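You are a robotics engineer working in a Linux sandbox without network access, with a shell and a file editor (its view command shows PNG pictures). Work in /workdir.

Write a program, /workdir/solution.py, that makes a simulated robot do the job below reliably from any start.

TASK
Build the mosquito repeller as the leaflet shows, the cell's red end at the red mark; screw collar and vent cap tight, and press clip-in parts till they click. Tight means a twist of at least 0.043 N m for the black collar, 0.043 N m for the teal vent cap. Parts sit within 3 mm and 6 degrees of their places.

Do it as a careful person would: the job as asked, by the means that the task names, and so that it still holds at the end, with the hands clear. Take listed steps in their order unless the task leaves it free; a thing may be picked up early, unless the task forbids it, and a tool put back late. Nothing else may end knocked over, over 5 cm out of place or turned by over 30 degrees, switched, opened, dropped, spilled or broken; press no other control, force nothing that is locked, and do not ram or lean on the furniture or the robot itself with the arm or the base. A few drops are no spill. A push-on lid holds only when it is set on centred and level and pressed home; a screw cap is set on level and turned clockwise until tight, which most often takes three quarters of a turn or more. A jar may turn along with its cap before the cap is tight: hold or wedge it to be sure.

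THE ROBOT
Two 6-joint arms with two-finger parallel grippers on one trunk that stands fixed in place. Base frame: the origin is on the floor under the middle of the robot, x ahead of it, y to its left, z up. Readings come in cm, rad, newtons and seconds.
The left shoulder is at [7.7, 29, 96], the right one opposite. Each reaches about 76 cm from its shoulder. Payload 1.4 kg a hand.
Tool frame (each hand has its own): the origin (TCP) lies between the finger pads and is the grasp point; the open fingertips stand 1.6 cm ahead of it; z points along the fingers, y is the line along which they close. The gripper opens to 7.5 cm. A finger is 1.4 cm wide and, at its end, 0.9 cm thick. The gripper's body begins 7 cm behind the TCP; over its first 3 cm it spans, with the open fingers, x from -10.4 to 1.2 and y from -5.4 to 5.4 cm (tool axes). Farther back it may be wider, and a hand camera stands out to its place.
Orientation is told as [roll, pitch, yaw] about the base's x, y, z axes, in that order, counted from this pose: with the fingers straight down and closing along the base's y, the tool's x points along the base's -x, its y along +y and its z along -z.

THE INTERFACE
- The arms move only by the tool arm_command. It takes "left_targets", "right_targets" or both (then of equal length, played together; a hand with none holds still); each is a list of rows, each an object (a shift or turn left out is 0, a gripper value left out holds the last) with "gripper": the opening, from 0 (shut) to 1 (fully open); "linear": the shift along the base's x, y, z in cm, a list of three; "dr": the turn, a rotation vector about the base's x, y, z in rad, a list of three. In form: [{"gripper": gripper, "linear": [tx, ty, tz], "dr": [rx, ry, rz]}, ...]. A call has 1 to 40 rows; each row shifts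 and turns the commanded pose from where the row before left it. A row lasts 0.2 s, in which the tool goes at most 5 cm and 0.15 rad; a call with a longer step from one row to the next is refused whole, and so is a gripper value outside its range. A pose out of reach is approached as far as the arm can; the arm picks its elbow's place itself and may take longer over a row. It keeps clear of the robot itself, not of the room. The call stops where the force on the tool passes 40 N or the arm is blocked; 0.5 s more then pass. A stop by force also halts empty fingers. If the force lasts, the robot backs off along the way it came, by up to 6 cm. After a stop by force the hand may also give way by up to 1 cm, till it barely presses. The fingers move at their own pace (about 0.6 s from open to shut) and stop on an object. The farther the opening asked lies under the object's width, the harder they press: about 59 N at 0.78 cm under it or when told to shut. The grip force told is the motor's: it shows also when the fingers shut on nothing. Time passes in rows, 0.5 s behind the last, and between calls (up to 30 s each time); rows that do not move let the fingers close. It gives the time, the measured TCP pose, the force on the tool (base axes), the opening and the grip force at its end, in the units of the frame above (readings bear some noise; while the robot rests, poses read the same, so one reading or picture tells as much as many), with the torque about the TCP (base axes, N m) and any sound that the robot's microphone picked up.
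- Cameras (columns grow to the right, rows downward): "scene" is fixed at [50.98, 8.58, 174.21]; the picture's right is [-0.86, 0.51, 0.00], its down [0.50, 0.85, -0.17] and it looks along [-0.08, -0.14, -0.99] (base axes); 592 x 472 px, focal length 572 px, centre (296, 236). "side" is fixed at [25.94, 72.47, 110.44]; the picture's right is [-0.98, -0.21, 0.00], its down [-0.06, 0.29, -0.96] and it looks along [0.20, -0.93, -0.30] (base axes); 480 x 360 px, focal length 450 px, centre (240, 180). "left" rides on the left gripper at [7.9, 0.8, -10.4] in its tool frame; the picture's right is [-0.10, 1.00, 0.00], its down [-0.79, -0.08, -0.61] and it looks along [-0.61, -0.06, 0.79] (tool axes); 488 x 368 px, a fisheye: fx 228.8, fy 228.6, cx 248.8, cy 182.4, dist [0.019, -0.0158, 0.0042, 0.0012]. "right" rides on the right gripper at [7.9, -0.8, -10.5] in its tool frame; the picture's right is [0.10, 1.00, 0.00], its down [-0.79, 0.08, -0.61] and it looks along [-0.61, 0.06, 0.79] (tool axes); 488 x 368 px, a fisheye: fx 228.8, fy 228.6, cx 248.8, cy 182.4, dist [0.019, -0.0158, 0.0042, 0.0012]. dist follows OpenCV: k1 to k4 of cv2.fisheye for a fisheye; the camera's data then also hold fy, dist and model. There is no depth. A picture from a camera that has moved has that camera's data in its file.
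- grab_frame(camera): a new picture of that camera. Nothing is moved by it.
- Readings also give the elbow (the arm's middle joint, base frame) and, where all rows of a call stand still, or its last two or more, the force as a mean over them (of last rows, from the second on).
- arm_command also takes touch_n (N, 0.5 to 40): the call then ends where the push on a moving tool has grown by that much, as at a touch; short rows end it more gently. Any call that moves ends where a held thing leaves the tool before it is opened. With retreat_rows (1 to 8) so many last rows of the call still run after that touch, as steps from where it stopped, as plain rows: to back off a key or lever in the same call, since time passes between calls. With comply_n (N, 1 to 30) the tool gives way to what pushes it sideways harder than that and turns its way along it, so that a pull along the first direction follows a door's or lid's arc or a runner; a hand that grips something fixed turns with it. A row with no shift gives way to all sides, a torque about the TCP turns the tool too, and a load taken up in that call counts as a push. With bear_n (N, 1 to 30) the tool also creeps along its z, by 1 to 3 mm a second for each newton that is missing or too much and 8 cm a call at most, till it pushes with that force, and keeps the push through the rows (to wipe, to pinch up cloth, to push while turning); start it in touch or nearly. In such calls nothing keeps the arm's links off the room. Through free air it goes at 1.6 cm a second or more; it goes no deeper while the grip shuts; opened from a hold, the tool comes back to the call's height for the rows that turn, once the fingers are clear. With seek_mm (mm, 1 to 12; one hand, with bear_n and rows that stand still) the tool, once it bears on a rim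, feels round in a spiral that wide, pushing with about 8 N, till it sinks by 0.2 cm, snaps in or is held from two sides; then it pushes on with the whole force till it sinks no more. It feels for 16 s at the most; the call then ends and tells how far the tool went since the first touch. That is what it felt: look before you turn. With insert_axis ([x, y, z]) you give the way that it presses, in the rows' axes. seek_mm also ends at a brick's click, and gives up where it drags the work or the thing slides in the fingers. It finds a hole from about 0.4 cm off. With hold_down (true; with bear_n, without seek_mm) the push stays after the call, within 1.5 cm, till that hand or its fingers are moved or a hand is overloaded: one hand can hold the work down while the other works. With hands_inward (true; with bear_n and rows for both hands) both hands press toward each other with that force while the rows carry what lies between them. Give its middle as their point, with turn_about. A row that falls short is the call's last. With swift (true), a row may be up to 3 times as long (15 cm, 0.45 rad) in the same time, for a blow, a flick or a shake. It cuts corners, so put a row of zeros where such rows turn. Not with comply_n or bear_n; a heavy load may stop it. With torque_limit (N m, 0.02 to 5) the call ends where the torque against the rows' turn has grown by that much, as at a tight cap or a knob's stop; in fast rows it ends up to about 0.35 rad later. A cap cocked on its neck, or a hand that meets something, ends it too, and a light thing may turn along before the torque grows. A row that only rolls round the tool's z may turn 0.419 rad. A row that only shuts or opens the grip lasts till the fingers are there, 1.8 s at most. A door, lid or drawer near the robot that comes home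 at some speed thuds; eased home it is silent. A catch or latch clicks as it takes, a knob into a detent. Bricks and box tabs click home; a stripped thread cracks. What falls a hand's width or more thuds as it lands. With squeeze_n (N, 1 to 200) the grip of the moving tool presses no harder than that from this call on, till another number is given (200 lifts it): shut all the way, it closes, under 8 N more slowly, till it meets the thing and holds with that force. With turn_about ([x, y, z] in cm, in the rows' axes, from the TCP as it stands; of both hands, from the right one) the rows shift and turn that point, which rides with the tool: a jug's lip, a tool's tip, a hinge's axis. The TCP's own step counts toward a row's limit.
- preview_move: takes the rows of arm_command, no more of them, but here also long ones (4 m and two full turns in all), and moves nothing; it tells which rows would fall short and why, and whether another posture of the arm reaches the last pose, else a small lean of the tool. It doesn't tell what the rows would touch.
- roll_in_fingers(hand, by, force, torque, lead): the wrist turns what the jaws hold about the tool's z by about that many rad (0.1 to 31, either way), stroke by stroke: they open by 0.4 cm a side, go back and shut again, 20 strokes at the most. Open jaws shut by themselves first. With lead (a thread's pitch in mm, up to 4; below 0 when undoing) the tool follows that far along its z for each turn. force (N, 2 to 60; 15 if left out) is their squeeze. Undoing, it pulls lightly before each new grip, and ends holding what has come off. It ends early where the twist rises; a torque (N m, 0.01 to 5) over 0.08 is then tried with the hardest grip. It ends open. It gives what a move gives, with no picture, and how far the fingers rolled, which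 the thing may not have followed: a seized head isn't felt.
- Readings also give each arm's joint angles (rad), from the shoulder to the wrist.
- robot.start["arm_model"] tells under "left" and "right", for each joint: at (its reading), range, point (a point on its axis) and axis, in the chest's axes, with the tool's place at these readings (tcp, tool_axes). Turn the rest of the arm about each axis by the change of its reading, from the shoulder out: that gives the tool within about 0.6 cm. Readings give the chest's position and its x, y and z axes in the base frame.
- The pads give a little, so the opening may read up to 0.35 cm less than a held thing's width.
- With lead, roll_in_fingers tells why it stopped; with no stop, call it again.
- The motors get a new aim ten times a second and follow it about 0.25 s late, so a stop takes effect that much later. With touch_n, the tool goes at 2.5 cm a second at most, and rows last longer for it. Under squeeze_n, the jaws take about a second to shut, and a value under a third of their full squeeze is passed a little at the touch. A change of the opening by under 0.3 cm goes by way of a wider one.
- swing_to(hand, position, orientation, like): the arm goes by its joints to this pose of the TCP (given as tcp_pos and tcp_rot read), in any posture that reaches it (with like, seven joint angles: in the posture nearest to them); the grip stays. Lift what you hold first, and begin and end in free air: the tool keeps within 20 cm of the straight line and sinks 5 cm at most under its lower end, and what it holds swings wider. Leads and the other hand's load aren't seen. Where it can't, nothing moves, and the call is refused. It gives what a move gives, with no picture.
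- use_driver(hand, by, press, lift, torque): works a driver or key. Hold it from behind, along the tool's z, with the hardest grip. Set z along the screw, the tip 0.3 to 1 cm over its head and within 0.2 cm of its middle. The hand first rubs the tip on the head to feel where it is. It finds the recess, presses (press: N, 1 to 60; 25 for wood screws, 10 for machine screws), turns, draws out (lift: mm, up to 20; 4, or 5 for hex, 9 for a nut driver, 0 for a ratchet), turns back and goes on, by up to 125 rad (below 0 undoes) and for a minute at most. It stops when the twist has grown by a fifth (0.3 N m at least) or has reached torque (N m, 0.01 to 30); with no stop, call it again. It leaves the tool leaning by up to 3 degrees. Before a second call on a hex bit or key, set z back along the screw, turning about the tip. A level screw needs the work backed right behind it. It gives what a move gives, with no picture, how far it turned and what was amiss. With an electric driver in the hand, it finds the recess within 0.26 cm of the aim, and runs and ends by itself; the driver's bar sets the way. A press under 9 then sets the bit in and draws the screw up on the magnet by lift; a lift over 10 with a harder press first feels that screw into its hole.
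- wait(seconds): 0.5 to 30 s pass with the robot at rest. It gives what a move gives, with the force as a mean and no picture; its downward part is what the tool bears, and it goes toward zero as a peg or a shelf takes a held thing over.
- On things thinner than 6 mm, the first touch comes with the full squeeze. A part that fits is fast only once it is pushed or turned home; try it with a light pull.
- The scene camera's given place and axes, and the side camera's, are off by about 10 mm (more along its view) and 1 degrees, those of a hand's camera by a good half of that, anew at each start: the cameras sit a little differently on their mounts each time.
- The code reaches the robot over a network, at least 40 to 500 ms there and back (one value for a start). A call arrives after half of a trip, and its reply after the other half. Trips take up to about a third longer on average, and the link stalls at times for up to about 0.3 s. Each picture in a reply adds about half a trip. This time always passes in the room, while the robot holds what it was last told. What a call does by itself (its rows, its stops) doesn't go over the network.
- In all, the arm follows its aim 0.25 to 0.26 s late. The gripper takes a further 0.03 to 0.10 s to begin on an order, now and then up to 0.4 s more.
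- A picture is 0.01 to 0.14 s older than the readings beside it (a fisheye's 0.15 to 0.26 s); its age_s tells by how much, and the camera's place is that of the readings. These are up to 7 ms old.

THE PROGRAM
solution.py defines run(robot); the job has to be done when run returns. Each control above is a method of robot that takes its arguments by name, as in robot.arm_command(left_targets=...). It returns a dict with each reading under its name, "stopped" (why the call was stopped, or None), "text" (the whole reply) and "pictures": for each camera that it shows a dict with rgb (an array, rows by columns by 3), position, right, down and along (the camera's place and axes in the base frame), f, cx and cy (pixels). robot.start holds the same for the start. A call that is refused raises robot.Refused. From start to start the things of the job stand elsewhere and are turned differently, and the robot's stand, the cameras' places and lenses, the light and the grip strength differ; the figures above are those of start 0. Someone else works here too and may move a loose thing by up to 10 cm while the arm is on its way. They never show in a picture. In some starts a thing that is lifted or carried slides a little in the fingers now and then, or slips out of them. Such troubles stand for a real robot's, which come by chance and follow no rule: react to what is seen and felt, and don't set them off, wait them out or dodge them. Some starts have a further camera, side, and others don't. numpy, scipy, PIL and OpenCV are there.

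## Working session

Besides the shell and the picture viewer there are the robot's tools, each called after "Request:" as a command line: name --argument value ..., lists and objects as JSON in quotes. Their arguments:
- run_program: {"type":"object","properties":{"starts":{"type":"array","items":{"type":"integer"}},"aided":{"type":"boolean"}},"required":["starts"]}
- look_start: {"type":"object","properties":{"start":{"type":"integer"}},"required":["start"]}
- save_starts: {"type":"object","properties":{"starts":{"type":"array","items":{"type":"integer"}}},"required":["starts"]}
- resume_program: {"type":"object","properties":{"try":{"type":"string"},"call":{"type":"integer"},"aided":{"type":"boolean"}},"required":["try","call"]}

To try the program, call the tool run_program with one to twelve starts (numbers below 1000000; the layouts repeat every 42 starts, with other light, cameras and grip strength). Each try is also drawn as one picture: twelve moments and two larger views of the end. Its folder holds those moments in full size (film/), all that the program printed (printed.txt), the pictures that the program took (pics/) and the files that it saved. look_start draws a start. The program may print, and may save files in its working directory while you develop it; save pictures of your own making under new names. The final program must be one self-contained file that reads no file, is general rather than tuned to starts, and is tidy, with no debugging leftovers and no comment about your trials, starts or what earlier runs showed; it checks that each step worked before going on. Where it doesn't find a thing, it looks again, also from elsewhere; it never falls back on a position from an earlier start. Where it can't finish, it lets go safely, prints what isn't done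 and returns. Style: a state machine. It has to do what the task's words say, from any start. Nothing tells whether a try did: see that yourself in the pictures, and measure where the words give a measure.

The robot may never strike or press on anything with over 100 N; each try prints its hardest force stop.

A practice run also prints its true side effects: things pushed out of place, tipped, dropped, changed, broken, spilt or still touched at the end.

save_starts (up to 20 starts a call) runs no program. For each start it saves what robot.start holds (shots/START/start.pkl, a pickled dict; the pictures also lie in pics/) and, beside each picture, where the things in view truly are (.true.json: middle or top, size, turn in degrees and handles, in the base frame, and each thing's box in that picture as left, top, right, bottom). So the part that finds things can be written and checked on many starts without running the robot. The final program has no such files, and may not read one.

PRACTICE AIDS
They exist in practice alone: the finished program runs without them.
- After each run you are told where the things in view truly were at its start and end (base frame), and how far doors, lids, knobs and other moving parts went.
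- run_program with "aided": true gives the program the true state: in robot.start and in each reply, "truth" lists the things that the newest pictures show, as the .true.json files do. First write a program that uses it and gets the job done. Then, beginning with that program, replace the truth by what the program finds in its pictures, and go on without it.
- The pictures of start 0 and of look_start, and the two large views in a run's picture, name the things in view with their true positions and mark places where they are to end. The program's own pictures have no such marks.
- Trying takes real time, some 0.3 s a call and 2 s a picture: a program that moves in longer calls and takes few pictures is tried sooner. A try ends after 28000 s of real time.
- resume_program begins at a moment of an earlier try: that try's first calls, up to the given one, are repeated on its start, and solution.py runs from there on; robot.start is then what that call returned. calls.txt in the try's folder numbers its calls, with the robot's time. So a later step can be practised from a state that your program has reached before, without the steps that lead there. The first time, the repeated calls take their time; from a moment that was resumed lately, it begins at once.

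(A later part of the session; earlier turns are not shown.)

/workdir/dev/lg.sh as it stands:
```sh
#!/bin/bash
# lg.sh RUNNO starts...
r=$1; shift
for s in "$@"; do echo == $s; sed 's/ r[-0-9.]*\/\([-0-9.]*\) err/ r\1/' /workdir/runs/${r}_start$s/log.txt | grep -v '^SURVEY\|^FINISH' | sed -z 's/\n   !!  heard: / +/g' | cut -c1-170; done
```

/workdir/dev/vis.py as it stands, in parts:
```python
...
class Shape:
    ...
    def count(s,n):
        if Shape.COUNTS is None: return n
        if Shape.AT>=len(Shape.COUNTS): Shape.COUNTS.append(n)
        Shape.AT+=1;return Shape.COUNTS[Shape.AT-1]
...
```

```bash
cd /workdir; dev/lg.sh 038 504 505 514 | cut -c1-140
```

```text
== 504
  search shell 0.41 [0.8 1.2 0.0] tilt 0/0 yaw 87/-90.0
PICK #33 cell right stop tilt=20 5.99
PICK #62 cell left final tilt=0 1.96
CAUGHT #89 [-0.1 1.1 6.4] r0.8 [-1.4 1.0 -1.4] t87 2.12 0.27 z2.0-4.3 t88 y1
RELEASE #102 [-1.0 -0.2 3.3] r0.7 [-0.4 0.6 0.5] t90 2.09 0.05 z1.7-3.8 t90 y0
  seen cell 1 0.89 rise -0.08 2.21 -0.02 z1.2-3.7 t90 y0
PICK #114 cover right stop tilt=20 5.59
PICK #149 cover left final tilt=0 1.62 +snap
RELEASE #174 [-0.4 0.5 -0.6] r1.2 [0.3 -0.3 -1.2] t0 2.18 0.08 z1.9-4.0 t1 y-180
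PICK #184 lens right stop tilt=0 5.13
PICK #208 lens left final tilt=0 1.49
PRESS #234 [-3.7 -1.3 -3.4] r1.2 [-6.1 -0.3 -9.9] t2 5.01 2.37 z2.4-4.1 t4 y-61
RELEASE #241 [0.2 -3.0 -2.9] r1.2 [-8.6 -0.7 -13.4] t6 5.20 2.43 z2.9-4.5 t1 y-55
PRESS_HOME #244
PRESS_HOME #258
  seen lens 2 -0.16 rise 0.16 5.11 2.40 z2.4-4.0 t0 y-55
the lamp lens is not home yet
  search lens 0.47 [-122.3 -29.5 -25.9] tilt 90/0 yaw 80/-73.0
  search lens 0.39 [-125.3 -32.1 -25.7] tilt 66/0 yaw -28/-73.0
  search lens 0.12 [-121.5 -30.3 -25.9] tilt 90/0 yaw -107/-73.0
  search lens 0.63 [-121.9 -32.3 -25.9] tilt 90/0 yaw -106/-73.0
  search lens 0.12 [-137.7 -27.8 -24.0] tilt 0/0 yaw -110/-73.0
  search lens 0.00 [-124.7 -23.8 -24.0] tilt 0/0 yaw 0/-73.0
the lamp lens is not where it was
RECOVER #332
  search lens 0.54 [1.2 28.1 -25.7] tilt 66/0 yaw -178/-73.0
  search lens 0.00 [-18.8 8.1 -24.0] tilt 0/0 yaw 0/-73.0
  search lens 0.58 [1.5 1.6 1.8] tilt 64/0 yaw 171/-73.0
PICK #384 lens left final tilt=0 1.53
the lamp lens sits badly in the fingers
PUT_ASIDE #401
PICK #417 lens left final tilt=0 1.22
PRESS #443 [-1.9 -0.4 3.9] r0.6 [-0.5 1.2 -1.4] t2 5.58 1.92 z2.3-4.0 t3 y-58 +snap
RELEASE #448 [-0.4 -0.3 -8.2] r0.6 [-0.4 0.5 -7.4] t2 5.77 1.98 z1.8-3.4 t1 y-57
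PICK #463 button left final tilt=20 5.18
PRESS #492 [-0.7 0.1 3.9] r1.0 [-2.3 1.3 -1.4] t5 5.52 -2.10 z2.4-4.0 t0 y100
RELEASE #499 [3.8 0.6 0.9] r0.7 [-4.2 0.5 -2.5] t3 5.80 -2.00 z2.0-4.1 t17 y101
PRESS_HOME #502 +snap
PICK #518 refill right stop tilt=30 4.74
PICK #547 refill left final tilt=0 0.32
RELEASE #580 [0.6 0.2 -2.0] r0.9 [-1.1 0.6 -2.2] t1 -3.67 -0.04 z2.0-7.5 t1 y0
  seen refill 1 1.07 rise 0.01 -3.67 -0.04 z2.0-7.4 t0 y0
PICK #591 holder left final tilt=0 1.39
CAUGHT #617 [-1.1 0.1 5.6] r0.9 [-0.6 0.8 -0.7] t1 -3.76 -0.07 z7.3-8.8 t2 y99
PRESS #623 [-1.0 0.2 1.8] r0.8 [-0.6 0.8 -0.6] t1 -3.76 -0.07 z6.9-8.4 t2 y98 +snap
RELEASE #625 [0.6 -0.1 -0.1] r0.8 [-1.0 0.0 -0.5] t2 -3.67 -0.04 z6.8-8.3 t2 y98
PICK #649 collar right stop tilt=0 3.81
PICK #687 collar left final tilt=0 0.34
SCREW #724 [-1.3 -0.0 7.3] r0.7 [1.6 0.3 0.8] t1 -3.57 -0.00 z6.9-9.1 t1 y-99
   !!  left hand out of reach, approached as far as the arm can: row 10 (row 10: joint 6 at its end (1 is at the shoulder); short by 0.3 cm 
the left arm did not get through: out of reach
  twists 1.4:0.07 0.6:0.09
RECOVER #738
RELEASE #738 [-6.7 -25.3 8.8] r0.7 [15.0 7.7 0.3] t6 -4.53 -0.95 z6.7-9.8 t14 y81
  seen collar 1 0.05 rise -0.15 -4.43 -0.92 z6.7-9.8 t14 y81
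  seen collar 2 0.36 rise -0.98 -4.43 -0.92 z6.7-9.8 t14 y81
the collar is not home yet
  search collar 0.29 [-132.5 101.7 -62.5] tilt 46/14 yaw 48/63.0
  search collar 0.13 [-164.3 107.3 -69.3] tilt 90/14 yaw -173/63.0
  #764 look l NOLOC [-0.1 -0.0 -0.0 0.0 0.0 0.0]
  search collar 0.07 [-161.0 105.6 -69.3] tilt 90/14 yaw -4/63.0
  search collar 0.42 [20.3 8.6 -45.1] tilt 90/14 yaw 151/63.0
  search collar 0.24 [16.5 17.2 -46.6] tilt 77/14 yaw 155/63.0
  search collar 0.00 [-4.5 -4.8 -71.0] tilt 0/12 yaw 0/44.0
the collar is not where it was
RECOVER #807
  search collar 0.33 [-102.5 81.8 -69.3] tilt 90/12 yaw 180/44.0
  search collar 0.10 [-126.1 104.7 -71.0] tilt 0/12 yaw -72/44.0
  search collar 0.01 [-139.2 89.0 -69.3] tilt 90/12 yaw -167/44.0
  search collar 0.38 [174.5 -187.7 -71.0] tilt 0/12 yaw -8/44.0
the collar is nowhere to be seen
RECOVER #853
SKIP collar
PICK #862 wick right final tilt=50 20.09
CAUGHT #888 [1.7 1.9 59.2] r1.1 [-3.3 0.4 0.2] t2 -3.64 -0.13 z8.2-16.7 t2 y-97
CAUGHT #897 [0.9 1.5 59.9] r1.0 [-2.9 0.1 2.0] t2 -3.73 -0.16 z8.1-16.7 t2 y-97
CAUGHT #906 [1.0 0.4 58.5] r1.0 [-2.5 0.4 2.5] t2 -3.70 -0.26 z7.9-16.5 t2 y-97
CAUGHT #915 [0.0 -0.4 61.5] r1.1 [-1.3 -0.5 2.6] t2 -3.83 -0.19 z8.2-16.7 t2 y-96
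CAUGHT #923 [0.8 1.1 60.4] r1.1 [-2.4 0.0 2.5] t2 -3.73 -0.16 z8.1-16.7 t2 y-97
CAUGHT #932 [0.2 0.3 60.7] r1.0 [-1.9 0.4 1.7] t1 -3.73 -0.16 z8.2-16.7 t1 y-97
CAUGHT #941 [-1.3 0.2 67.1] r1.2 [-1.5 -0.5 1.2] t1 -3.95 -0.13 z9.0-17.5 t1 y-97
CAUGHT #956 [0.8 -0.4 60.9] r1.1 [-9.7 0.4 -5.0] t1 -3.90 -0.95 z8.9-17.5 t1 y-97
CAUGHT #965 [-0.2 -3.1 60.5] r1.1 [-10.2 0.8 -5.4] t1 -3.99 -1.30 z8.9-17.5 t1 y-97
CAUGHT #980 [0.8 0.4 60.8] r1.2 [-9.5 0.2 -5.1] t1 -3.93 -0.86 z8.9-17.5 t1 y-97
CAUGHT #986 [-0.1 -0.0 60.3] r1.2 [-10.1 0.7 -5.7] t2 -3.99 -0.98 z8.9-17.5 t1 y-97
CAUGHT #995 [1.4 -1.1 60.4] r1.2 [-10.1 0.3 -5.5] t1 -3.87 -1.05 z8.9-17.5 t1 y-97
CAUGHT #1004 [0.7 0.8 60.6] r1.1 [-10.2 0.9 -5.3] t2 -3.90 -0.95 z8.9-17.5 t1 y-97
CAUGHT #1013 [0.7 0.4 60.6] r1.2 [-10.1 0.6 -5.3] t1 -3.90 -0.95 z8.9-17.5 t1 y-97
CAUGHT #1022 [1.1 2.4 60.6] r1.1 [-9.7 0.4 -5.3] t1 -3.86 -0.73 z8.9-17.5 t1 y-97
the wick does not find its way in
RECOVER #1022
CAUGHT #1038 [0.0 -1.2 60.4] r1.2 [-9.6 -0.1 -5.5] t1 -3.99 -0.98 z8.9-17.5 t1 y-97
CAUGHT #1043 [1.1 0.2 60.7] r1.1 [-10.3 0.2 -5.3] t1 -3.90 -0.95 z8.9-17.4 t1 y-97
CAUGHT #1052 [0.5 -0.9 60.5] r1.2 [-9.3 0.5 -5.4] t1 -3.90 -0.95 z8.9-17.5 t1 y-97
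CAUGHT #1075 [-0.3 -0.6 60.4] r1.2 [-9.1 -0.0 -5.6] t1 -4.02 -0.89 z8.9-17.5 t1 y-97
CAUGHT #1084 [-0.5 -1.8 60.7] r1.2 [-8.7 0.4 -5.3] t1 -3.99 -0.98 z8.9-17.5 t1 y-97
CAUGHT #1093 [-0.4 -0.8 60.5] r1.2 [-9.3 0.6 -5.4] t1 -3.99 -0.98 z8.9-17.5 t1 y-97
CAUGHT #1101 [1.7 0.3 60.7] r1.2 [-9.1 0.1 -5.2] t2 -3.83 -0.82 z8.9-17.5 t1 y-97
CAUGHT #1110 [1.0 1.6 60.8] r1.2 [-8.4 1.2 -5.1] t2 -3.77 -0.70 z8.9-17.4 t1 y-97
CAUGHT #1119 [0.4 -0.1 60.6] r1.2 [-8.9 1.5 -5.3] t1 -3.80 -0.92 z8.9-17.5 t1 y-97
CAUGHT #1128 [1.1 1.4 60.9] r1.2 [-8.7 0.1 -5.0] t2 -3.86 -0.73 z9.0-17.5 t1 y-96
CAUGHT #1137 [-2.2 -0.6 60.3] r1.1 [-8.4 0.2 -5.6] t1 -4.15 -0.82 z8.9-17.5 t1 y-96
CAUGHT #1146 [0.1 2.0 60.5] r1.2 [-9.1 1.3 -5.4] t1 -3.86 -0.73 z8.9-17.5 t1 y-97
CAUGHT #1155 [0.7 -0.5 60.1] r1.1 [-8.9 1.0 -5.7] t1 -3.80 -0.92 z8.9-17.5 t1 y-97
CAUGHT #1164 [2.3 4.8 60.6] r1.2 [-9.2 0.2 -5.3] t2 -3.74 -0.48 z8.9-17.4 t1 y-97
RELEASE #1185 [2.3 9.1 35.4] r0.9 [-15.4 0.3 -5.5] t4 -3.96 -0.76 z6.4-15.0 t6 y-96
  seen wick 1 -0.00 rise 0.42 -2.69 -13.39 z-0.1-0.8 t90 y86
  seen wick 2 -0.20 rise -0.01 -2.69 -13.39 z-0.1-0.8 t90 y86
the wick is not home yet
  search wick 0.44 [-73.6 103.5 -0.5] tilt 90/90 yaw -90/68.0
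  search wick 0.21 [-109.3 82.1 -0.6] tilt 90/90 yaw 87/68.0
  search wick 0.14 [-127.6 92.2 -0.6] tilt 90/90 yaw 24/68.0
  search collar 0.50 [10.8 4.1 -41.2] tilt 90/0 yaw 152/45.0
PICK #1249 wick right stop tilt=0 27.57
PICK #1284 wick right final tilt=40 20.44
the fingers missed the wick
RECOVER #1296
LIMIT
== 505
PICK #33 cell right stop tilt=1 5.37
PICK #61 cell left final tilt=0 2.23
RELEASE #97 [2.0 2.3 5.2] r0.6 [-1.1 0.6 -1.8] t88 2.39 0.37 z1.8-4.4 t87 y15
  seen cell 1 0.59 rise 0.31 2.26 0.31 z1.3-4.4 t81 y31
  seen cell 2 0.62 rise 0.19 2.26 0.31 z1.3-4.4 t81 y31
PICK #115 cover right stop tilt=0 4.99
PICK #151 cover left final tilt=0 1.62
CAUGHT #181 [0.6 3.3 5.7] r1.1 [-2.9 0.3 -2.1] t1 2.28 0.63 z2.6-4.6 t0 y0
CAUGHT #197 [-0.9 0.7 5.9] r1.2 [-3.0 0.9 -1.8] t1 2.07 0.38 z2.6-4.7 t1 y1
CAUGHT #205 [0.6 0.4 5.4] r1.1 [-3.4 0.1 -2.4] t0 2.30 0.40 z2.6-4.7 t1 y0
CAUGHT #220 [0.3 3.6 4.6] r1.0 [-3.9 0.6 -3.2] t1 2.22 0.76 z2.6-4.5 t0 y1
CAUGHT #234 [-0.2 3.4 4.7] r1.0 [-3.1 0.5 -3.0] t1 2.18 0.66 z2.6-4.6 t1 y1
CAUGHT #245 [0.0 3.7 4.6] r1.0 [-3.8 0.3 -3.2] t1 2.22 0.76 z2.6-4.5 t0 y1
CAUGHT #258 [0.0 3.0 4.5] r1.0 [-3.6 0.7 -3.2] t1 2.18 0.66 z2.6-4.5 t0 y1
CAUGHT #268 [-0.4 1.2 4.9] r1.0 [-3.4 1.0 -2.8] t1 2.11 0.48 z2.6-4.6 t1 y1
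CAUGHT #283 [-1.2 3.8 4.7] r1.0 [-3.9 0.1 -3.1] t1 2.12 0.79 z2.6-4.6 t1 y1
CAUGHT #298 [-0.3 3.0 4.6] r1.1 [-3.6 0.4 -3.1] t1 2.18 0.66 z2.6-4.6 t1 y1
CAUGHT #315 [-1.1 3.4 4.3] r1.0 [-3.6 0.6 -2.4] t2 2.09 0.70 z2.6-4.5 t1 y1
CAUGHT #326 [-0.3 3.3 4.4] r1.0 [-4.2 0.0 -3.3] t1 2.22 0.76 z2.6-4.6 t1 y1
PRESS #343 [-0.2 2.6 3.8] r1.0 [-2.9 0.9 -3.0] t1 2.15 0.57 z2.5-4.5 t1 y1
CAUGHT #350 [0.4 3.2 2.7] r0.9 [-3.0 0.3 -4.0] t2 2.28 0.63 z2.3-4.6 t2 y1
CAUGHT #365 [0.7 3.4 3.1] r1.0 [-3.6 0.0 -3.6] t1 2.31 0.72 z2.5-4.5 t1 y1
CAUGHT #382 [1.3 3.3 3.0] r0.9 [-3.8 0.6 -3.7] t1 2.31 0.72 z2.4-4.5 t1 y1
the cell cover does not find its way in
RECOVER #382
PUT_ASIDE #384
PICK #400 cover left final tilt=0 1.62
CAUGHT #427 [-0.7 -0.2 6.3] r1.2 [-0.2 0.3 -0.3] t1 2.15 0.03 z2.5-4.5 t2 y0 +snap
RELEASE #435 [0.3 -0.2 -0.6] r1.2 [-0.3 1.3 -1.3] t1 2.15 0.03 z1.9-3.9 t2 y1 +pop
PRESS_HOME #438 +snap
PICK #454 lens right stop tilt=10 5.01
PICK #482 lens left final tilt=0 1.14
PRESS #516 [-2.6 -0.7 1.0] r0.7 [-3.5 -0.1 -5.2] t14 6.08 2.17 z2.3-4.0 t3 y-176
RELEASE #523 [-5.5 -2.0 -1.4] r1.1 [-5.5 -0.7 -6.7] t17 6.04 2.07 z2.2-4.0 t8 y-171
PRESS_HOME #526 +snap
PICK #543 button left final tilt=0 1.14
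PRESS #565 [-0.6 0.3 0.9] r1.0 [-0.6 0.0 -1.6] t2 5.90 -1.94 z2.1-3.7 t1 y-56 +snap
RELEASE #568 [-1.5 -0.1 -2.3] r1.0 [-0.5 0.9 -1.8] t3 5.80 -1.91 z1.8-3.4 t0 y-57
PICK #590 refill left final tilt=0 0.31
RELEASE #624 [0.2 -0.9 0.1] r0.9 [-0.6 0.2 -0.1] t1 -3.55 -0.03 z2.0-7.4 t0 y1
  seen refill 1 1.04 rise -0.11 -3.55 -0.03 z2.0-7.4 t0 y1
PICK #635 holder left final tilt=0 2.10
PRESS #664 [1.0 0.2 3.9] r1.0 [-1.4 0.3 -2.3] t0 -3.38 0.12 z7.4-8.8 t1 y-34
RELEASE #671 [-1.3 -1.7 -2.9] r0.8 [-2.1 -0.2 -4.1] t6 -3.58 -0.12 z6.7-8.5 t12 y-39
PRESS_HOME #674 +snap
PICK #691 collar left final tilt=0 0.31
CAUGHT #720 [2.0 0.7 18.5] r0.9 [-0.4 0.4 -0.8] t1 -3.38 0.12 z8.2-10.5 t1 y-87
SCREW #738 [1.4 0.5 10.5] r0.9 [-0.2 -0.1 -0.9] t1 -3.42 0.03 z7.3-9.7 t2 y-86
   !!  left hand out of reach, approached as far as the arm can: row 10 (row 10: joint 6 at its end (1 is at the shoulder); short by 0.3 cm 
the left arm did not get through: out of reach
  twists 1.4:0.09 0.6:0.07
RECOVER #753
RELEASE #753 [-12.5 24.5 11.7] r0.9 [16.6 10.1 5.2] t4 -3.61 0.89 z6.7-9.4 t10 y89
  seen collar 1 0.14 rise 0.04 -3.52 0.86 z6.7-9.4 t10 y89
  seen collar 2 0.33 rise -0.07 -3.52 0.86 z6.7-9.4 t10 y89
the collar is not home yet
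  search collar 0.55 [-124.9 -20.8 -67.3] tilt 90/10 yaw 0/-161.0
  search collar 0.18 [-139.9 7.9 -67.3] tilt 90/10 yaw 112/-161.0
  search collar 0.20 [-159.4 0.7 -67.4] tilt 90/10 yaw -68/-161.0
  search collar 0.22 [40.7 -132.5 -69.0] tilt 0/10 yaw -167/-161.0
the collar is nowhere to be seen
RECOVER #809
  search collar 0.08 [0.8 -12.9 -44.6] tilt 96/10 yaw -147/-161.0
  search collar 0.34 [128.5 -207.1 -55.0] tilt 0/10 yaw -67/-161.0
the collar is nowhere to be seen
RECOVER #843
SKIP collar
PICK #852 wick right final tilt=10 2.61
RELEASE #899 [11.7 -15.5 39.9] r1.0 [-0.8 -0.1 -0.9] t6 -2.69 -1.26 z6.4-15.0 t6 y-123
  seen wick 1 0.82 rise -0.28 -0.42 5.58 z-0.2-5.1 t121 y-18
PICK #910 shell right stop tilt=0 3.63
PICK #938 shell left final tilt=0 0.32
PRESS #976 [0.3 0.3 3.5] r0.9 [0.1 0.3 -1.6] t2 -3.64 -0.06 z2.8-10.4 t2 y1
RELEASE #983 [0.2 0.0 0.4] r0.9 [0.2 0.5 -1.8] t2 -3.64 -0.06 z2.5-10.1 t2 y1
PRESS_HOME #986
PRESS_HOME #998
  seen shell 2 0.89 rise 0.04 -3.64 -0.06 z2.6-10.0 t0 y1
a clip has not been heard to click
PICK #1024 ring left final tilt=1 0.86 +snap
RELEASE #1060 [0.5 0.7 2.2] r0.9 [0.3 0.5 0.3] t3 -3.71 -0.25 z8.9-11.3 t3 y2
PICK #1070 cap left final tilt=0 0.31
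SCREW #1096 [1.0 0.7 5.0] r1.1 [-1.1 0.5 -1.6] t1 -3.64 -0.06 z9.8-12.3 t1 y176
   !!  left hand out of reach, approached as far as the arm can: row 9 (row 9: joint 6 at its end (1 is at the shoulder); short by 0.3 cm an
the left arm did not get through: out of reach
  twists 1.4:0.05 0.6:0.09
RECOVER #1111
RELEASE #1111 [7.4 -30.2 5.1] r1.1 [7.8 4.1 -2.4] t2 -3.73 2.32 z9.1-13.3 t16 y51
PRESS_HOME #1114
  seen cap 2 0.95 rise 0.23 -3.55 -0.09 z9.8-12.2 t0 y52
the vent cap is not home yet
GRIP_AGAIN #1133
SCREW #1143 [0.0 0.0 0.0] r0.0 [-0.5 -0.0 -5.5] t1 -3.55 -0.09 z9.8-12.2 t0 y52
   !!  left hand out of reach, approached as far as the arm can: row 9 (row 9: joint 6 at its end (1 is at the shoulder); short by 0.3 cm an
the left arm did not get through: out of reach
  twists 1.3:0.06 1.1:0.06
RECOVER #1156
RELEASE #1156 [5.6 -31.3 3.1] r0.0 [7.4 5.4 -2.1] t2 -3.64 2.28 z9.0-13.0 t16 y-104
PRESS_HOME #1159
  seen cap 2 0.95 rise 0.18 -3.42 -0.03 z9.5-12.1 t1 y-129
the vent cap is not home yet
Not done: vent cap
== 514
SLIDE_FOOT #26
PICK #51 cell right stop tilt=20 8.62
PICK #77 cell left final tilt=10 4.13
no longer in its place: heater foot
RECOVER #81
  search foot 0.97 [0.7 3.1 0.3] tilt 0/0 yaw 8/8.0
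PICK #96 cell left final tilt=10 4.19
RELEASE #128 [-0.9 0.2 1.6] r1.1 [-0.7 0.2 -0.3] t90 2.14 0.10 z1.3-3.9 t90 y0
  seen cell 1 0.94 rise 0.30 2.23 0.09 z1.1-3.7 t90 y0
  seen cell 2 0.96 rise -0.10 2.23 0.09 z1.1-3.7 t90 y0
PICK #146 cover right stop tilt=10 5.18
PICK #174 cover left final tilt=0 2.12 +snap
RELEASE #198 [-1.0 0.4 1.2] r1.2 [-0.6 -0.7 0.5] t1 2.23 0.09 z1.9-4.0 t1 y-180
PICK #208 lens right stop tilt=0 4.70
PICK #235 lens left final tilt=0 1.14
PRESS #258 [-0.9 0.4 4.4] r0.7 [0.3 -0.4 -0.1] t2 5.75 2.12 z2.3-4.0 t3 y117 +snap
RELEASE #260 [0.2 0.3 -1.2] r0.7 [0.2 0.7 -0.7] t2 5.84 2.01 z1.8-3.5 t3 y116
PICK #270 button right stop tilt=0 5.06
PICK #297 button left final tilt=0 1.14
CAUGHT #323 [-3.3 -0.7 3.3] r1.3 [-1.1 0.1 -2.2] t2 5.46 -2.08 z2.4-4.0 t1 y-144
PRESS #334 [-0.5 -0.3 3.3] r1.2 [-0.3 -0.6 -1.3] t3 5.79 -1.92 z2.2-3.9 t0 y-144 +snap
RELEASE #336 [-0.2 -0.2 -1.4] r1.2 [0.2 -0.1 -0.9] t2 5.89 -1.94 z1.8-3.4 t1 y-144
PICK #346 refill right stop tilt=20 4.12
PICK #375 refill left final tilt=0 0.31
RELEASE #413 [-1.0 -0.4 0.6] r0.9 [0.7 -0.9 0.4] t1 -3.63 0.01 z2.0-7.4 t1 y0
  seen refill 1 0.99 rise 0.06 -3.63 0.01 z2.0-7.4 t0 y0
PICK #425 holder left final tilt=0 1.39
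PRESS #446 [0.2 -0.1 0.8] r0.8 [-1.4 0.0 -1.5] t2 -3.73 0.02 z6.9-8.4 t1 y-149 +snap
RELEASE #448 [1.1 -0.2 -0.7] r0.8 [-1.3 0.0 -0.9] t2 -3.63 0.01 z6.8-8.2 t1 y-149
PICK #458 collar right stop tilt=0 3.63
PICK #484 collar left final tilt=0 0.31
SCREW #516 [-0.5 0.3 7.3] r0.9 [-1.0 0.2 -1.2] t1 -3.73 0.02 z7.0-9.3 t1 y-168
   !!  left hand out of reach, approached as far as the arm can: row 10 (row 10: joint 6 at its end (1 is at the shoulder); short by 0.4 cm 
the left arm did not get through: out of reach
  twists 1.4:0.06 0.4:0.06
RECOVER #528
RELEASE #528 [-13.6 -22.0 9.0] r0.9 [14.1 5.9 0.3] t4 -4.65 -0.76 z6.7-9.7 t15 y23
  seen collar 1 0.11 rise -0.06 -4.65 -0.76 z6.7-9.7 t15 y23
  seen collar 2 0.34 rise -0.88 -4.65 -0.76 z6.7-9.7 t15 y23
the collar is not home yet
  #546 look l NOLOC [-0.0 0.1 -0.0 -0.0 0.0 0.1]
  search collar 0.36 [-129.2 -14.2 -69.3] tilt 90/15 yaw 22/31.0
  search collar 0.15 [-124.1 -16.6 -69.3] tilt 90/15 yaw 89/31.0
  search collar 0.17 [-165.7 12.9 -69.3] tilt 90/15 yaw 19/31.0
  search collar 0.20 [169.4 -183.2 -69.4] tilt 90/15 yaw -85/31.0
the collar is nowhere to be seen
RECOVER #584
  search collar 0.14 [192.9 -193.6 -71.0] tilt 0/15 yaw -129/31.0
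  search collar 0.27 [170.7 -184.0 -69.4] tilt 90/15 yaw 91/31.0
  search collar 0.17 [179.0 -183.7 -69.3] tilt 90/15 yaw -100/31.0
  search collar 0.22 [-3.7 -0.4 -45.1] tilt 90/15 yaw 14/31.0
the collar is nowhere to be seen
RECOVER #633
SKIP collar
PICK #642 wick right final tilt=40 14.68
RELEASE #674 [-2.4 -1.9 0.3] r0.3 [4.5 -0.1 -0.5] t0 -3.51 0.19 z2.4-10.9 t1 y9
  seen wick 1 0.80 rise 0.03 -3.52 0.09 z2.4-10.9 t1 y9
  search shell 0.49 [-0.4 -0.2 1.2] tilt 2/0 yaw -86/-85.0
  search shell 0.57 [0.5 0.3 0.3] tilt 0/0 yaw -2/-85.0
PICK #698 shell right stop tilt=30 5.07
the fingers missed the heater shell
RECOVER #710
PICK #719 shell left stop tilt=40 5.57
  #735 look l NOLOC [0.2 0.1 -0.0 0.0 -0.0 0.0] held 0.99 [1.6 -0.0 -1.2 -0.0 0.4 0.0]
PICK #747 shell left final tilt=0 0.31
PRESS #788 [-0.5 0.3 2.4] r0.9 [-0.5 -0.2 0.2] t1 -3.54 -0.01 z2.5-10.0 t1 y-179
CAUGHT #795 [-0.2 0.3 2.3] r0.9 [-0.4 -0.0 0.1] t1 -3.54 -0.01 z2.5-10.0 t1 y-179
PRESS #800 [-0.5 0.3 2.4] r0.9 [-0.4 -0.3 0.2] t1 -3.54 -0.01 z2.6-10.0 t0 y-179
CAUGHT #807 [-0.2 0.1 2.3] r0.9 [-0.4 -0.1 0.1] t1 -3.54 -0.01 z2.6-10.0 t0 y-179
PRESS #812 [-0.4 0.2 2.6] r0.9 [-0.3 -0.3 0.3] t1 -3.54 -0.01 z2.6-10.0 t0 y-179
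CAUGHT #819 [-0.2 -0.1 2.3] r0.9 [0.4 0.0 0.0] t1 -3.55 -0.11 z2.6-10.0 t0 y-180
PRESS #824 [-0.5 0.2 2.6] r0.9 [0.7 -0.3 0.3] t1 -3.55 -0.11 z2.6-10.0 t0 y-180
CAUGHT #831 [-0.4 -0.0 2.4] r0.9 [0.5 -0.3 0.1] t1 -3.55 -0.11 z2.6-10.0 t0 y-180
CAUGHT #847 [2.3 -0.5 9.2] r0.9 [0.3 0.7 1.0] t1 -3.45 -0.12 z3.2-10.7 t1 y-179
PRESS #855 [-0.4 -0.2 1.7] r0.9 [0.2 -0.4 -0.6] t1 -3.55 -0.11 z2.6-10.0 t1 y-179
CAUGHT #862 [-0.4 -0.2 1.5] r0.9 [0.1 -0.3 -0.8] t1 -3.55 -0.11 z2.5-10.0 t1 y-179
PRESS #869 [-0.4 -0.2 1.7] r0.9 [0.2 -0.3 -0.6] t1 -3.55 -0.11 z2.5-10.0 t1 y-179
CAUGHT #876 [-0.4 -0.2 1.6] r0.9 [0.1 -0.1 -0.7] t1 -3.55 -0.11 z2.5-10.0 t1 y-179
PRESS #886 [-0.3 -0.2 1.7] r0.9 [0.0 -0.1 -0.7] t2 -3.55 -0.11 z2.5-10.0 t1 y-179
CAUGHT #893 [-0.3 -0.3 1.6] r0.9 [-0.0 -0.0 -0.8] t2 -3.55 -0.11 z2.5-10.0 t1 y-180
PRESS #902 [-0.1 -0.1 1.8] r0.9 [-0.0 0.1 -0.6] t2 -3.55 -0.11 z2.5-10.0 t1 y-179
CAUGHT #909 [0.0 -0.3 1.7] r0.9 [-0.2 0.1 -0.7] t2 -3.55 -0.11 z2.5-10.0 t1 y-179
PRESS #918 [-0.3 -0.1 1.8] r0.9 [-0.1 -0.2 -0.5] t2 -3.55 -0.11 z2.5-10.1 t1 y-179
CAUGHT #925 [0.1 -0.2 1.7] r0.9 [-0.3 0.0 -0.7] t2 -3.55 -0.11 z2.5-10.0 t1 y-180
PRESS #934 [-0.3 -0.4 1.8] r0.9 [0.5 -0.2 -0.6] t2 -3.56 -0.21 z2.5-10.1 t1 y-180
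CAUGHT #941 [-0.2 -0.4 1.6] r0.9 [0.4 -0.1 -0.8] t2 -3.56 -0.21 z2.5-10.1 t2 y-180
PRESS #950 [-0.2 -0.1 1.9] r0.9 [0.4 -0.1 -0.5] t2 -3.56 -0.21 z2.5-10.1 t2 y-179
CAUGHT #957 [-0.1 -0.3 1.8] r0.9 [0.2 -0.1 -0.6] t2 -3.56 -0.21 z2.5-10.1 t2 y-179
PRESS #962 [-0.2 -0.3 2.0] r0.9 [0.1 -0.2 -0.4] t2 -3.56 -0.21 z2.5-10.1 t2 y-179
CAUGHT #969 [0.2 -0.3 1.7] r0.9 [-0.1 0.1 -0.7] t3 -3.56 -0.21 z2.5-10.1 t2 y-180
PRESS #978 [-0.2 -0.1 2.1] r0.9 [-0.2 0.6 -0.4] t3 -3.66 -0.19 z2.5-10.1 t2 y-179
CAUGHT #985 [-0.1 -0.2 1.9] r0.9 [-0.5 0.6 -0.5] t3 -3.66 -0.19 z2.5-10.1 t3 y-180
PRESS #994 [-0.1 -0.1 2.2] r0.9 [-0.6 0.4 -0.2] t4 -3.66 -0.19 z2.5-10.2 t3 y-179
CAUGHT #1001 [-0.1 -0.0 2.1] r0.9 [-0.6 0.4 -0.4] t4 -3.66 -0.19 z2.4-10.2 t3 y-179
the heater shell does not find its way in
RECOVER #1001
PUT_ASIDE #1003
PICK #1022 shell left final tilt=0 0.32
PRESS #1057 [0.0 0.1 2.6] r1.0 [0.1 -0.1 0.2] t1 -3.55 -0.11 z2.5-10.0 t1 y-180
CAUGHT #1064 [0.4 -0.1 2.5] r1.0 [-0.1 0.1 0.2] t1 -3.55 -0.11 z2.5-10.0 t1 y-180
PRESS #1073 [-0.0 0.1 2.8] r1.0 [0.7 0.8 0.4] t2 -3.66 -0.19 z2.5-10.1 t1 y-179
CAUGHT #1080 [-0.0 -0.0 2.6] r1.0 [0.7 0.7 0.2] t2 -3.66 -0.19 z2.5-10.1 t1 y-180
PRESS #1090 [0.0 0.1 2.9] r1.0 [0.7 0.6 0.5] t2 -3.66 -0.19 z2.5-10.1 t2 y-179
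CAUGHT #1097 [0.1 0.0 2.9] r1.0 [0.5 0.6 0.5] t2 -3.66 -0.19 z2.5-10.1 t2 y-180
PRESS #1106 [0.1 -0.1 3.1] r1.0 [0.2 0.5 0.7] t2 -3.66 -0.19 z2.5-10.1 t2 y-179
CAUGHT #1113 [0.3 0.1 2.9] r1.0 [0.2 0.6 0.5] t3 -3.66 -0.19 z2.5-10.1 t2 y-180
CAUGHT #1122 [0.9 -1.8 9.1] r1.0 [0.7 0.1 0.7] t2 -3.59 -0.40 z3.1-10.7 t2 y-180
CAUGHT #1131 [2.1 -0.5 9.9] r1.0 [-0.4 0.6 -0.5] t3 -3.56 -0.21 z3.2-11.0 t3 y-179
CAUGHT #1141 [2.6 -1.0 10.9] r1.0 [0.2 0.1 0.4] t4 -3.48 -0.32 z3.2-11.0 t3 y-180
PRESS #1150 [0.2 0.1 3.3] r1.0 [0.4 0.1 0.8] t4 -3.68 -0.29 z2.4-10.3 t4 y-180
CAUGHT #1157 [0.3 0.2 3.3] r1.0 [-0.7 0.9 0.8] t4 -3.76 -0.18 z2.4-10.3 t4 y-180
CAUGHT #1166 [0.5 -1.8 8.9] r1.0 [-0.8 0.8 0.3] t5 -3.79 -0.38 z2.9-10.8 t4 y-180
PRESS #1175 [0.4 0.2 3.8] r1.0 [-0.4 0.5 0.2] t6 -3.78 -0.28 z2.4-10.4 t5 y-179
CAUGHT #1182 [0.3 0.0 3.3] r1.0 [-0.4 0.4 0.7] t4 -3.76 -0.18 z2.4-10.3 t4 y-180
PRESS #1191 [0.4 0.2 3.5] r1.0 [-0.4 0.3 0.9] t4 -3.76 -0.18 z2.4-10.3 t4 y-179
CAUGHT #1198 [0.4 0.2 3.4] r1.0 [-0.1 0.2 0.9] t4 -3.76 -0.18 z2.4-10.3 t4 y-180
CAUGHT #1207 [0.9 -1.7 9.8] r1.0 [0.0 0.4 0.2] t5 -3.79 -0.38 z3.0-10.9 t4 y-180
PRESS #1216 [0.4 -0.1 2.9] r0.9 [-1.1 0.7 -0.7] t5 -3.86 -0.16 z2.4-10.4 t5 y-180
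CAUGHT #1223 [0.5 -0.2 2.8] r0.9 [-0.2 0.6 0.2] t5 -3.86 -0.16 z2.4-10.3 t4 y-180
PRESS #1232 [0.5 0.1 3.1] r1.0 [-1.0 0.1 -0.5] t5 -3.85 -0.07 z2.4-10.4 t5 y-179
CAUGHT #1239 [0.7 -0.1 3.0] r1.0 [-0.6 0.2 0.3] t5 -3.85 -0.07 z2.4-10.3 t5 y-180
PRESS #1248 [0.8 0.1 3.2] r0.9 [-0.5 1.0 -0.5] t5 -3.95 -0.05 z2.4-10.3 t5 y-179
CAUGHT #1255 [0.7 -0.1 3.3] r0.9 [-0.6 0.9 -0.4] t6 -3.95 -0.05 z2.4-10.3 t5 y-180
the heater shell does not find its way in
RECOVER #1255
PUT_ASIDE #1257
PICK #1274 shell left final tilt=0 0.32
LIMIT
```

```bash
cd /workdir; cat > dev/sm.py <<'E'
"""one line a part: sm.py RUNNO [starts]"""
import sys,glob,re
r=sys.argv[1]
for d in sorted(glob.glob(f'/workdir/runs/{r}_start*'),key=lambda d:int(d.split('start')[-1])):
    s=d.split('start')[-1]
    if sys.argv[2:] and s not in sys.argv[2:]: continue
    out=[];cur=None;toks=[]
    def flush():
        t=[]
        for x in toks:
            if t and t[-1][0]==x: t[-1][1]+=1
            else: t.append([x,1])
        line=' '.join(x+(f'*{n}' if n>1 else '') for x,n in t)
        line=re.sub(r'(?:P C(?:\*\d)? ){3,}',lambda m:f'(P C)*{m.group(0).count("P")} ',line)
        if line: out.append(line)
        toks.clear()
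    for l in open(d+'/log.txt'):
        w=l.split()
        if not w: continue
        if w[0]=='PICK':
            if w[2]!=cur: flush();cur=w[2];toks.append(f'{cur}{w[1]}:')
            toks.append(w[3][0]+{'final':'F','stop':'s','free':'free'}[w[4]]+(w[5][5:] if int(w[5][5:])>25 else ''))
        elif w[0] in('CAUGHT','PRESS','RELEASE','SCREW','PRESS_HOME','PUT_ASIDE','SLIDE_FOOT','GRIP_AGAIN'): toks.append({'CAUGHT':'C','PRESS':'P','RELEASE':'R','PRESS_HOME':'H','PUT_ASIDE':'aside'}.get(w[0],w[0].lower()))
        elif w[0] in('SURVEY','RECOVER','twists','seen') : pass
        elif w[0]=='FINISH': toks.append('FINISH'+w[1])
        elif w[0]=='search': toks.append('?'+w[1])
        elif 'NOLOC' in l: toks.append('noloc')
        elif w[0]=='!!':
            toks.append('+'+l.split('heard:')[1].strip().replace(' ','') if 'heard:' in l else '!'+' '.join(w[1:6]))
        else: toks.append('<'+l.strip().replace('the ','')[:60]+'>')
    flush();print('==',s,f'L{int(s)%42}');print(' | '.join(out))
E
python3 dev/sm.py 038 516 520 521 524 526 532 533 534 537 | cut -c1-1300
```

```text
== 516 L12
cell#33: rF R | cover#75: rF C*3 P !stopped in row 6 (right <right arm did not get through: stopped in row 6 (right hand)> <cell cover sits badly in fingers> aside rF P !stopped in row 6 (right <right arm did not get through: stopped in row 6 (right hand)> P !stopped in row 6 (right <right arm did not get through: stopped in row 6 (right hand)> P +snap R | lens#262: rF C P !stopped in row 1 (right <right arm did not get through: stopped in row 1 (right hand)> !stopped in row 7 (right <right arm did not get through: stopped in row 7 (right hand)> <no longer in its place: heater foot> <there is no free way for right hand> aside <SKIP lens> | button#361: lF C P +snap R | refill#404: lF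 C*3 R | holder#488: lF <no longer in its place: lamp lens> ?lens lF C*2 +snap R ?collar | collar#577: rs ?collar*2 lF <no longer in its place: wick> ?collar lF C*10 screw !left hand out of reach, <left arm did not get through: out of reach> R <collar is not home yet> ?collar*4 <collar is nowhere to be seen> <SKIP collar> | wick#860: rF30 noloc C noloc C noloc R noloc <wick is not home yet> ?wick*4 <no grip takes wick to its place> ?wick rF54 <no longer in its place: wick> ?wick noloc ?wick noloc ?wick ?collar ?wick noloc ?wick noloc ?wick*2 <wick is not where it was> <SKIP wick> !right hand out of rea
== 520 L16
cell#33: rs lF C*15 <heater cell does not find its way in> aside lF C R | cover#306: rs lF P +snap R | lens#365: rF +pop <right arm did not get through: stopped in row 11 (right hand> !stopped in row 27 (right <right arm did not get through: stopped in row 27 (right hand> !stopped in row 5 (right <right arm did not get through: stopped in row 5 (right hand)> !stopped in row 8 (right <right arm did not get through: stopped in row 8 (right hand)> aside <there is no free way for right hand> aside <there is no free way for right hand> aside <there is no free way for right hand> aside <there is no free way for right hand> <SKIP lens> +thud <there is no free way for right hand>*4 <SKIP button> <there is no free way for right hand>*4 <SKIP refill> <there is no free way for right hand>*4 <SKIP shell> FINISH#431 <there is no free way for right hand>
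== 521 L17
?cover slide_foot | cell#53: rs lF R | cover#140: rs30 lF +snap R | lens#209: rs40 lF P +snap R | button#270: lF P +snap R | refill#308: lF R | holder#352: lF C*2 +snap R | collar#405: rs lF screw !left hand out of reach, <left arm did not get through: out of reach> R <collar is not home yet> grip_again screw !left hand out of reach, <left arm did not get through: out of reach> R <collar is not home yet> <SKIP collar> | wick#539: rs50 lF50 C +pop R H*6 <a clip has not been heard to click> | shell#709: lF P +snap R +pop H +snap +pop H*4 +snap +pop H*3 <a clip has not been heard to click> | ring#867: rs lF +snap R | cap#941: rs lF screw !left hand out of reach, <left arm did not get through: out of reach> R H noloc <vent cap is not home yet> grip_again screw !left hand out of reach, <left arm did not get through: out of reach> R H <vent cap is not home yet> FINISH#1091 <Not done: vent cap>
== 524 L20
?cover | cell#33: rs lF R | cover#111: rs lF +snap R | lens#172: rs ?lens lF46 P +snap R | button#247: lF P R H +snap | refill#307: rF R | holder#360: lF P +snap R | collar#415: rF C screw !right hand out of reach, <right arm did not get through: out of reach> R <collar is not home yet> ?collar*4 <collar is nowhere to be seen> ?collar*3 <collar is nowhere to be seen> <SKIP collar> | wick#579: rF R | shell#629: lF (P C)*14 <heater shell does not find its way in> aside lF C (P C)*11 <heater shell does not find its way in> aside lF (P C)*3 P R <LIMIT>
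== 526 L22
cell#33: rs lF R | cover#113: rs lF (P C)*10 <cell cover does not find its way in> aside lF C (P C)*12 <cell cover does not find its way in> aside lF +snap R | lens#664: rs lF P +snap +pop R H +snap | button#742: lF P +snap R | refill#788: lF C*5 R | holder#898: lF C*15 <wick holder does not find its way in> aside lF C*11 <LIMIT>
== 532 L28
slide_foot | cell#55: rs lF C R | cover#135: rs lF +snap R | lens#204: rs lF P C <lamp lens sits badly in fingers> aside lF +snap R | button#322: lF P R H +snap | refill#387: rs40 lF R | holder#458: lF C*4 +snap R | collar#536: rs lF screw !left hand out of reach, <left arm did not get through: out of reach> R <collar is not home yet> grip_again screw !left hand out of reach, <left arm did not get through: out of reach> R <collar is not home yet> <SKIP collar> | wick#664: rF50 C*15 <wick does not find its way in> C*5 R <wick is not home yet> ?wick*6 ls38 ls rs <fingers missed wick> lF40 C R | shell#1105: ls40 lF P +snap R +pop H +snap +pop H*4 +snap +pop H*3 <a clip has not been heard to click> | ring#1285: rs30 <LIMIT>
== 533 L29
?cover ?refill ?collar ?button slide_foot | cell#54: rs lF R ?cover*3 | cover#140: rF +snap R +pop H +snap | lens#187: rF P +snap R | button#225: rs30 <no longer in its place: refill> rs lF C P +snap R | refill#341: lF R | holder#388: lF C P +snap R | collar#446: rs lF C screw !left hand out of reach, <left arm did not get through: out of reach> R <collar is not home yet> ?collar*4 <collar is nowhere to be seen> ?collar*2 !left hand out of reach, <left arm did not get through: out of reach> <SKIP collar> | wick#617: rF40 noloc C R noloc <wick is not home yet> ?wick*3 ls47 <fingers missed wick> rs rF40 <fingers missed wick> rF40 C*5 R | shell#874: rs lF C*3 P R H*2 <a clip has not been heard to click>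 | ring#1016: rs lF +snap R | cap#1097: lF screw !left hand out of reach, <left arm did not get through: out of reach> R H <vent cap is not home yet> grip_again screw !left hand out of reach, <left arm did not get through: out of reach> R H noloc <vent cap is not home yet> FINISH#1212 <Not done: vent cap>
== 534 L30
?button | cell#33: rs lF C R | cover#126: rs lF C (P C)*6 <cell cover does not find its way in> aside lF +snap R | lens#446: rs40 lF P +snap R | button#514: lF P +snap R | refill#550: lF C R | holder#606: lF P +snap R | collar#648: lF screw !left hand out of reach, <left arm did not get through: out of reach> R <collar is not home yet> ?collar*4 <collar is nowhere to be seen> ?collar*4 <collar is nowhere to be seen> <SKIP collar> | wick#810: lF30 R | shell#864: lF P R H*2 <a clip has not been heard to click> | ring#943: lF +snap R | cap#992: lF screw !left hand out of reach, <left arm did not get through: out of reach> R H <vent cap is not home yet> grip_again screw !left hand out of reach, <left arm did not get through: out of reach> R H <vent cap is not home yet> FINISH#1101 <Not done: vent cap>
== 537 L33
?cover ?holder slide_foot | cell#55: rs lF R | cover#124: rs lF C*2 +snap R | lens#203: rs29 lF P +snap R | button#266: rs lF P R H +snap | refill#345: rs lF R | holder#428: ls30 lF C*2 P +snap R | collar#512: rs lF screw !left hand out of reach, <left arm did not get through: out of reach> R <collar is not home yet> grip_again screw !left hand out of reach, <left arm did not get through: out of reach> R <collar is not home yet> <SKIP collar> | wick#647: rF50 C*3 R | shell#724: rs ?shell lF P +snap R +pop H +snap +pop H*4 +pop H*3 <heater shell is not home yet> ?shell*4 <heater shell is nowhere to be seen> ?shell*5 <heater shell is not where it was> ?shell*4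 <heater shell is nowhere to be seen> <SKIP shell> FINISH#1055
```

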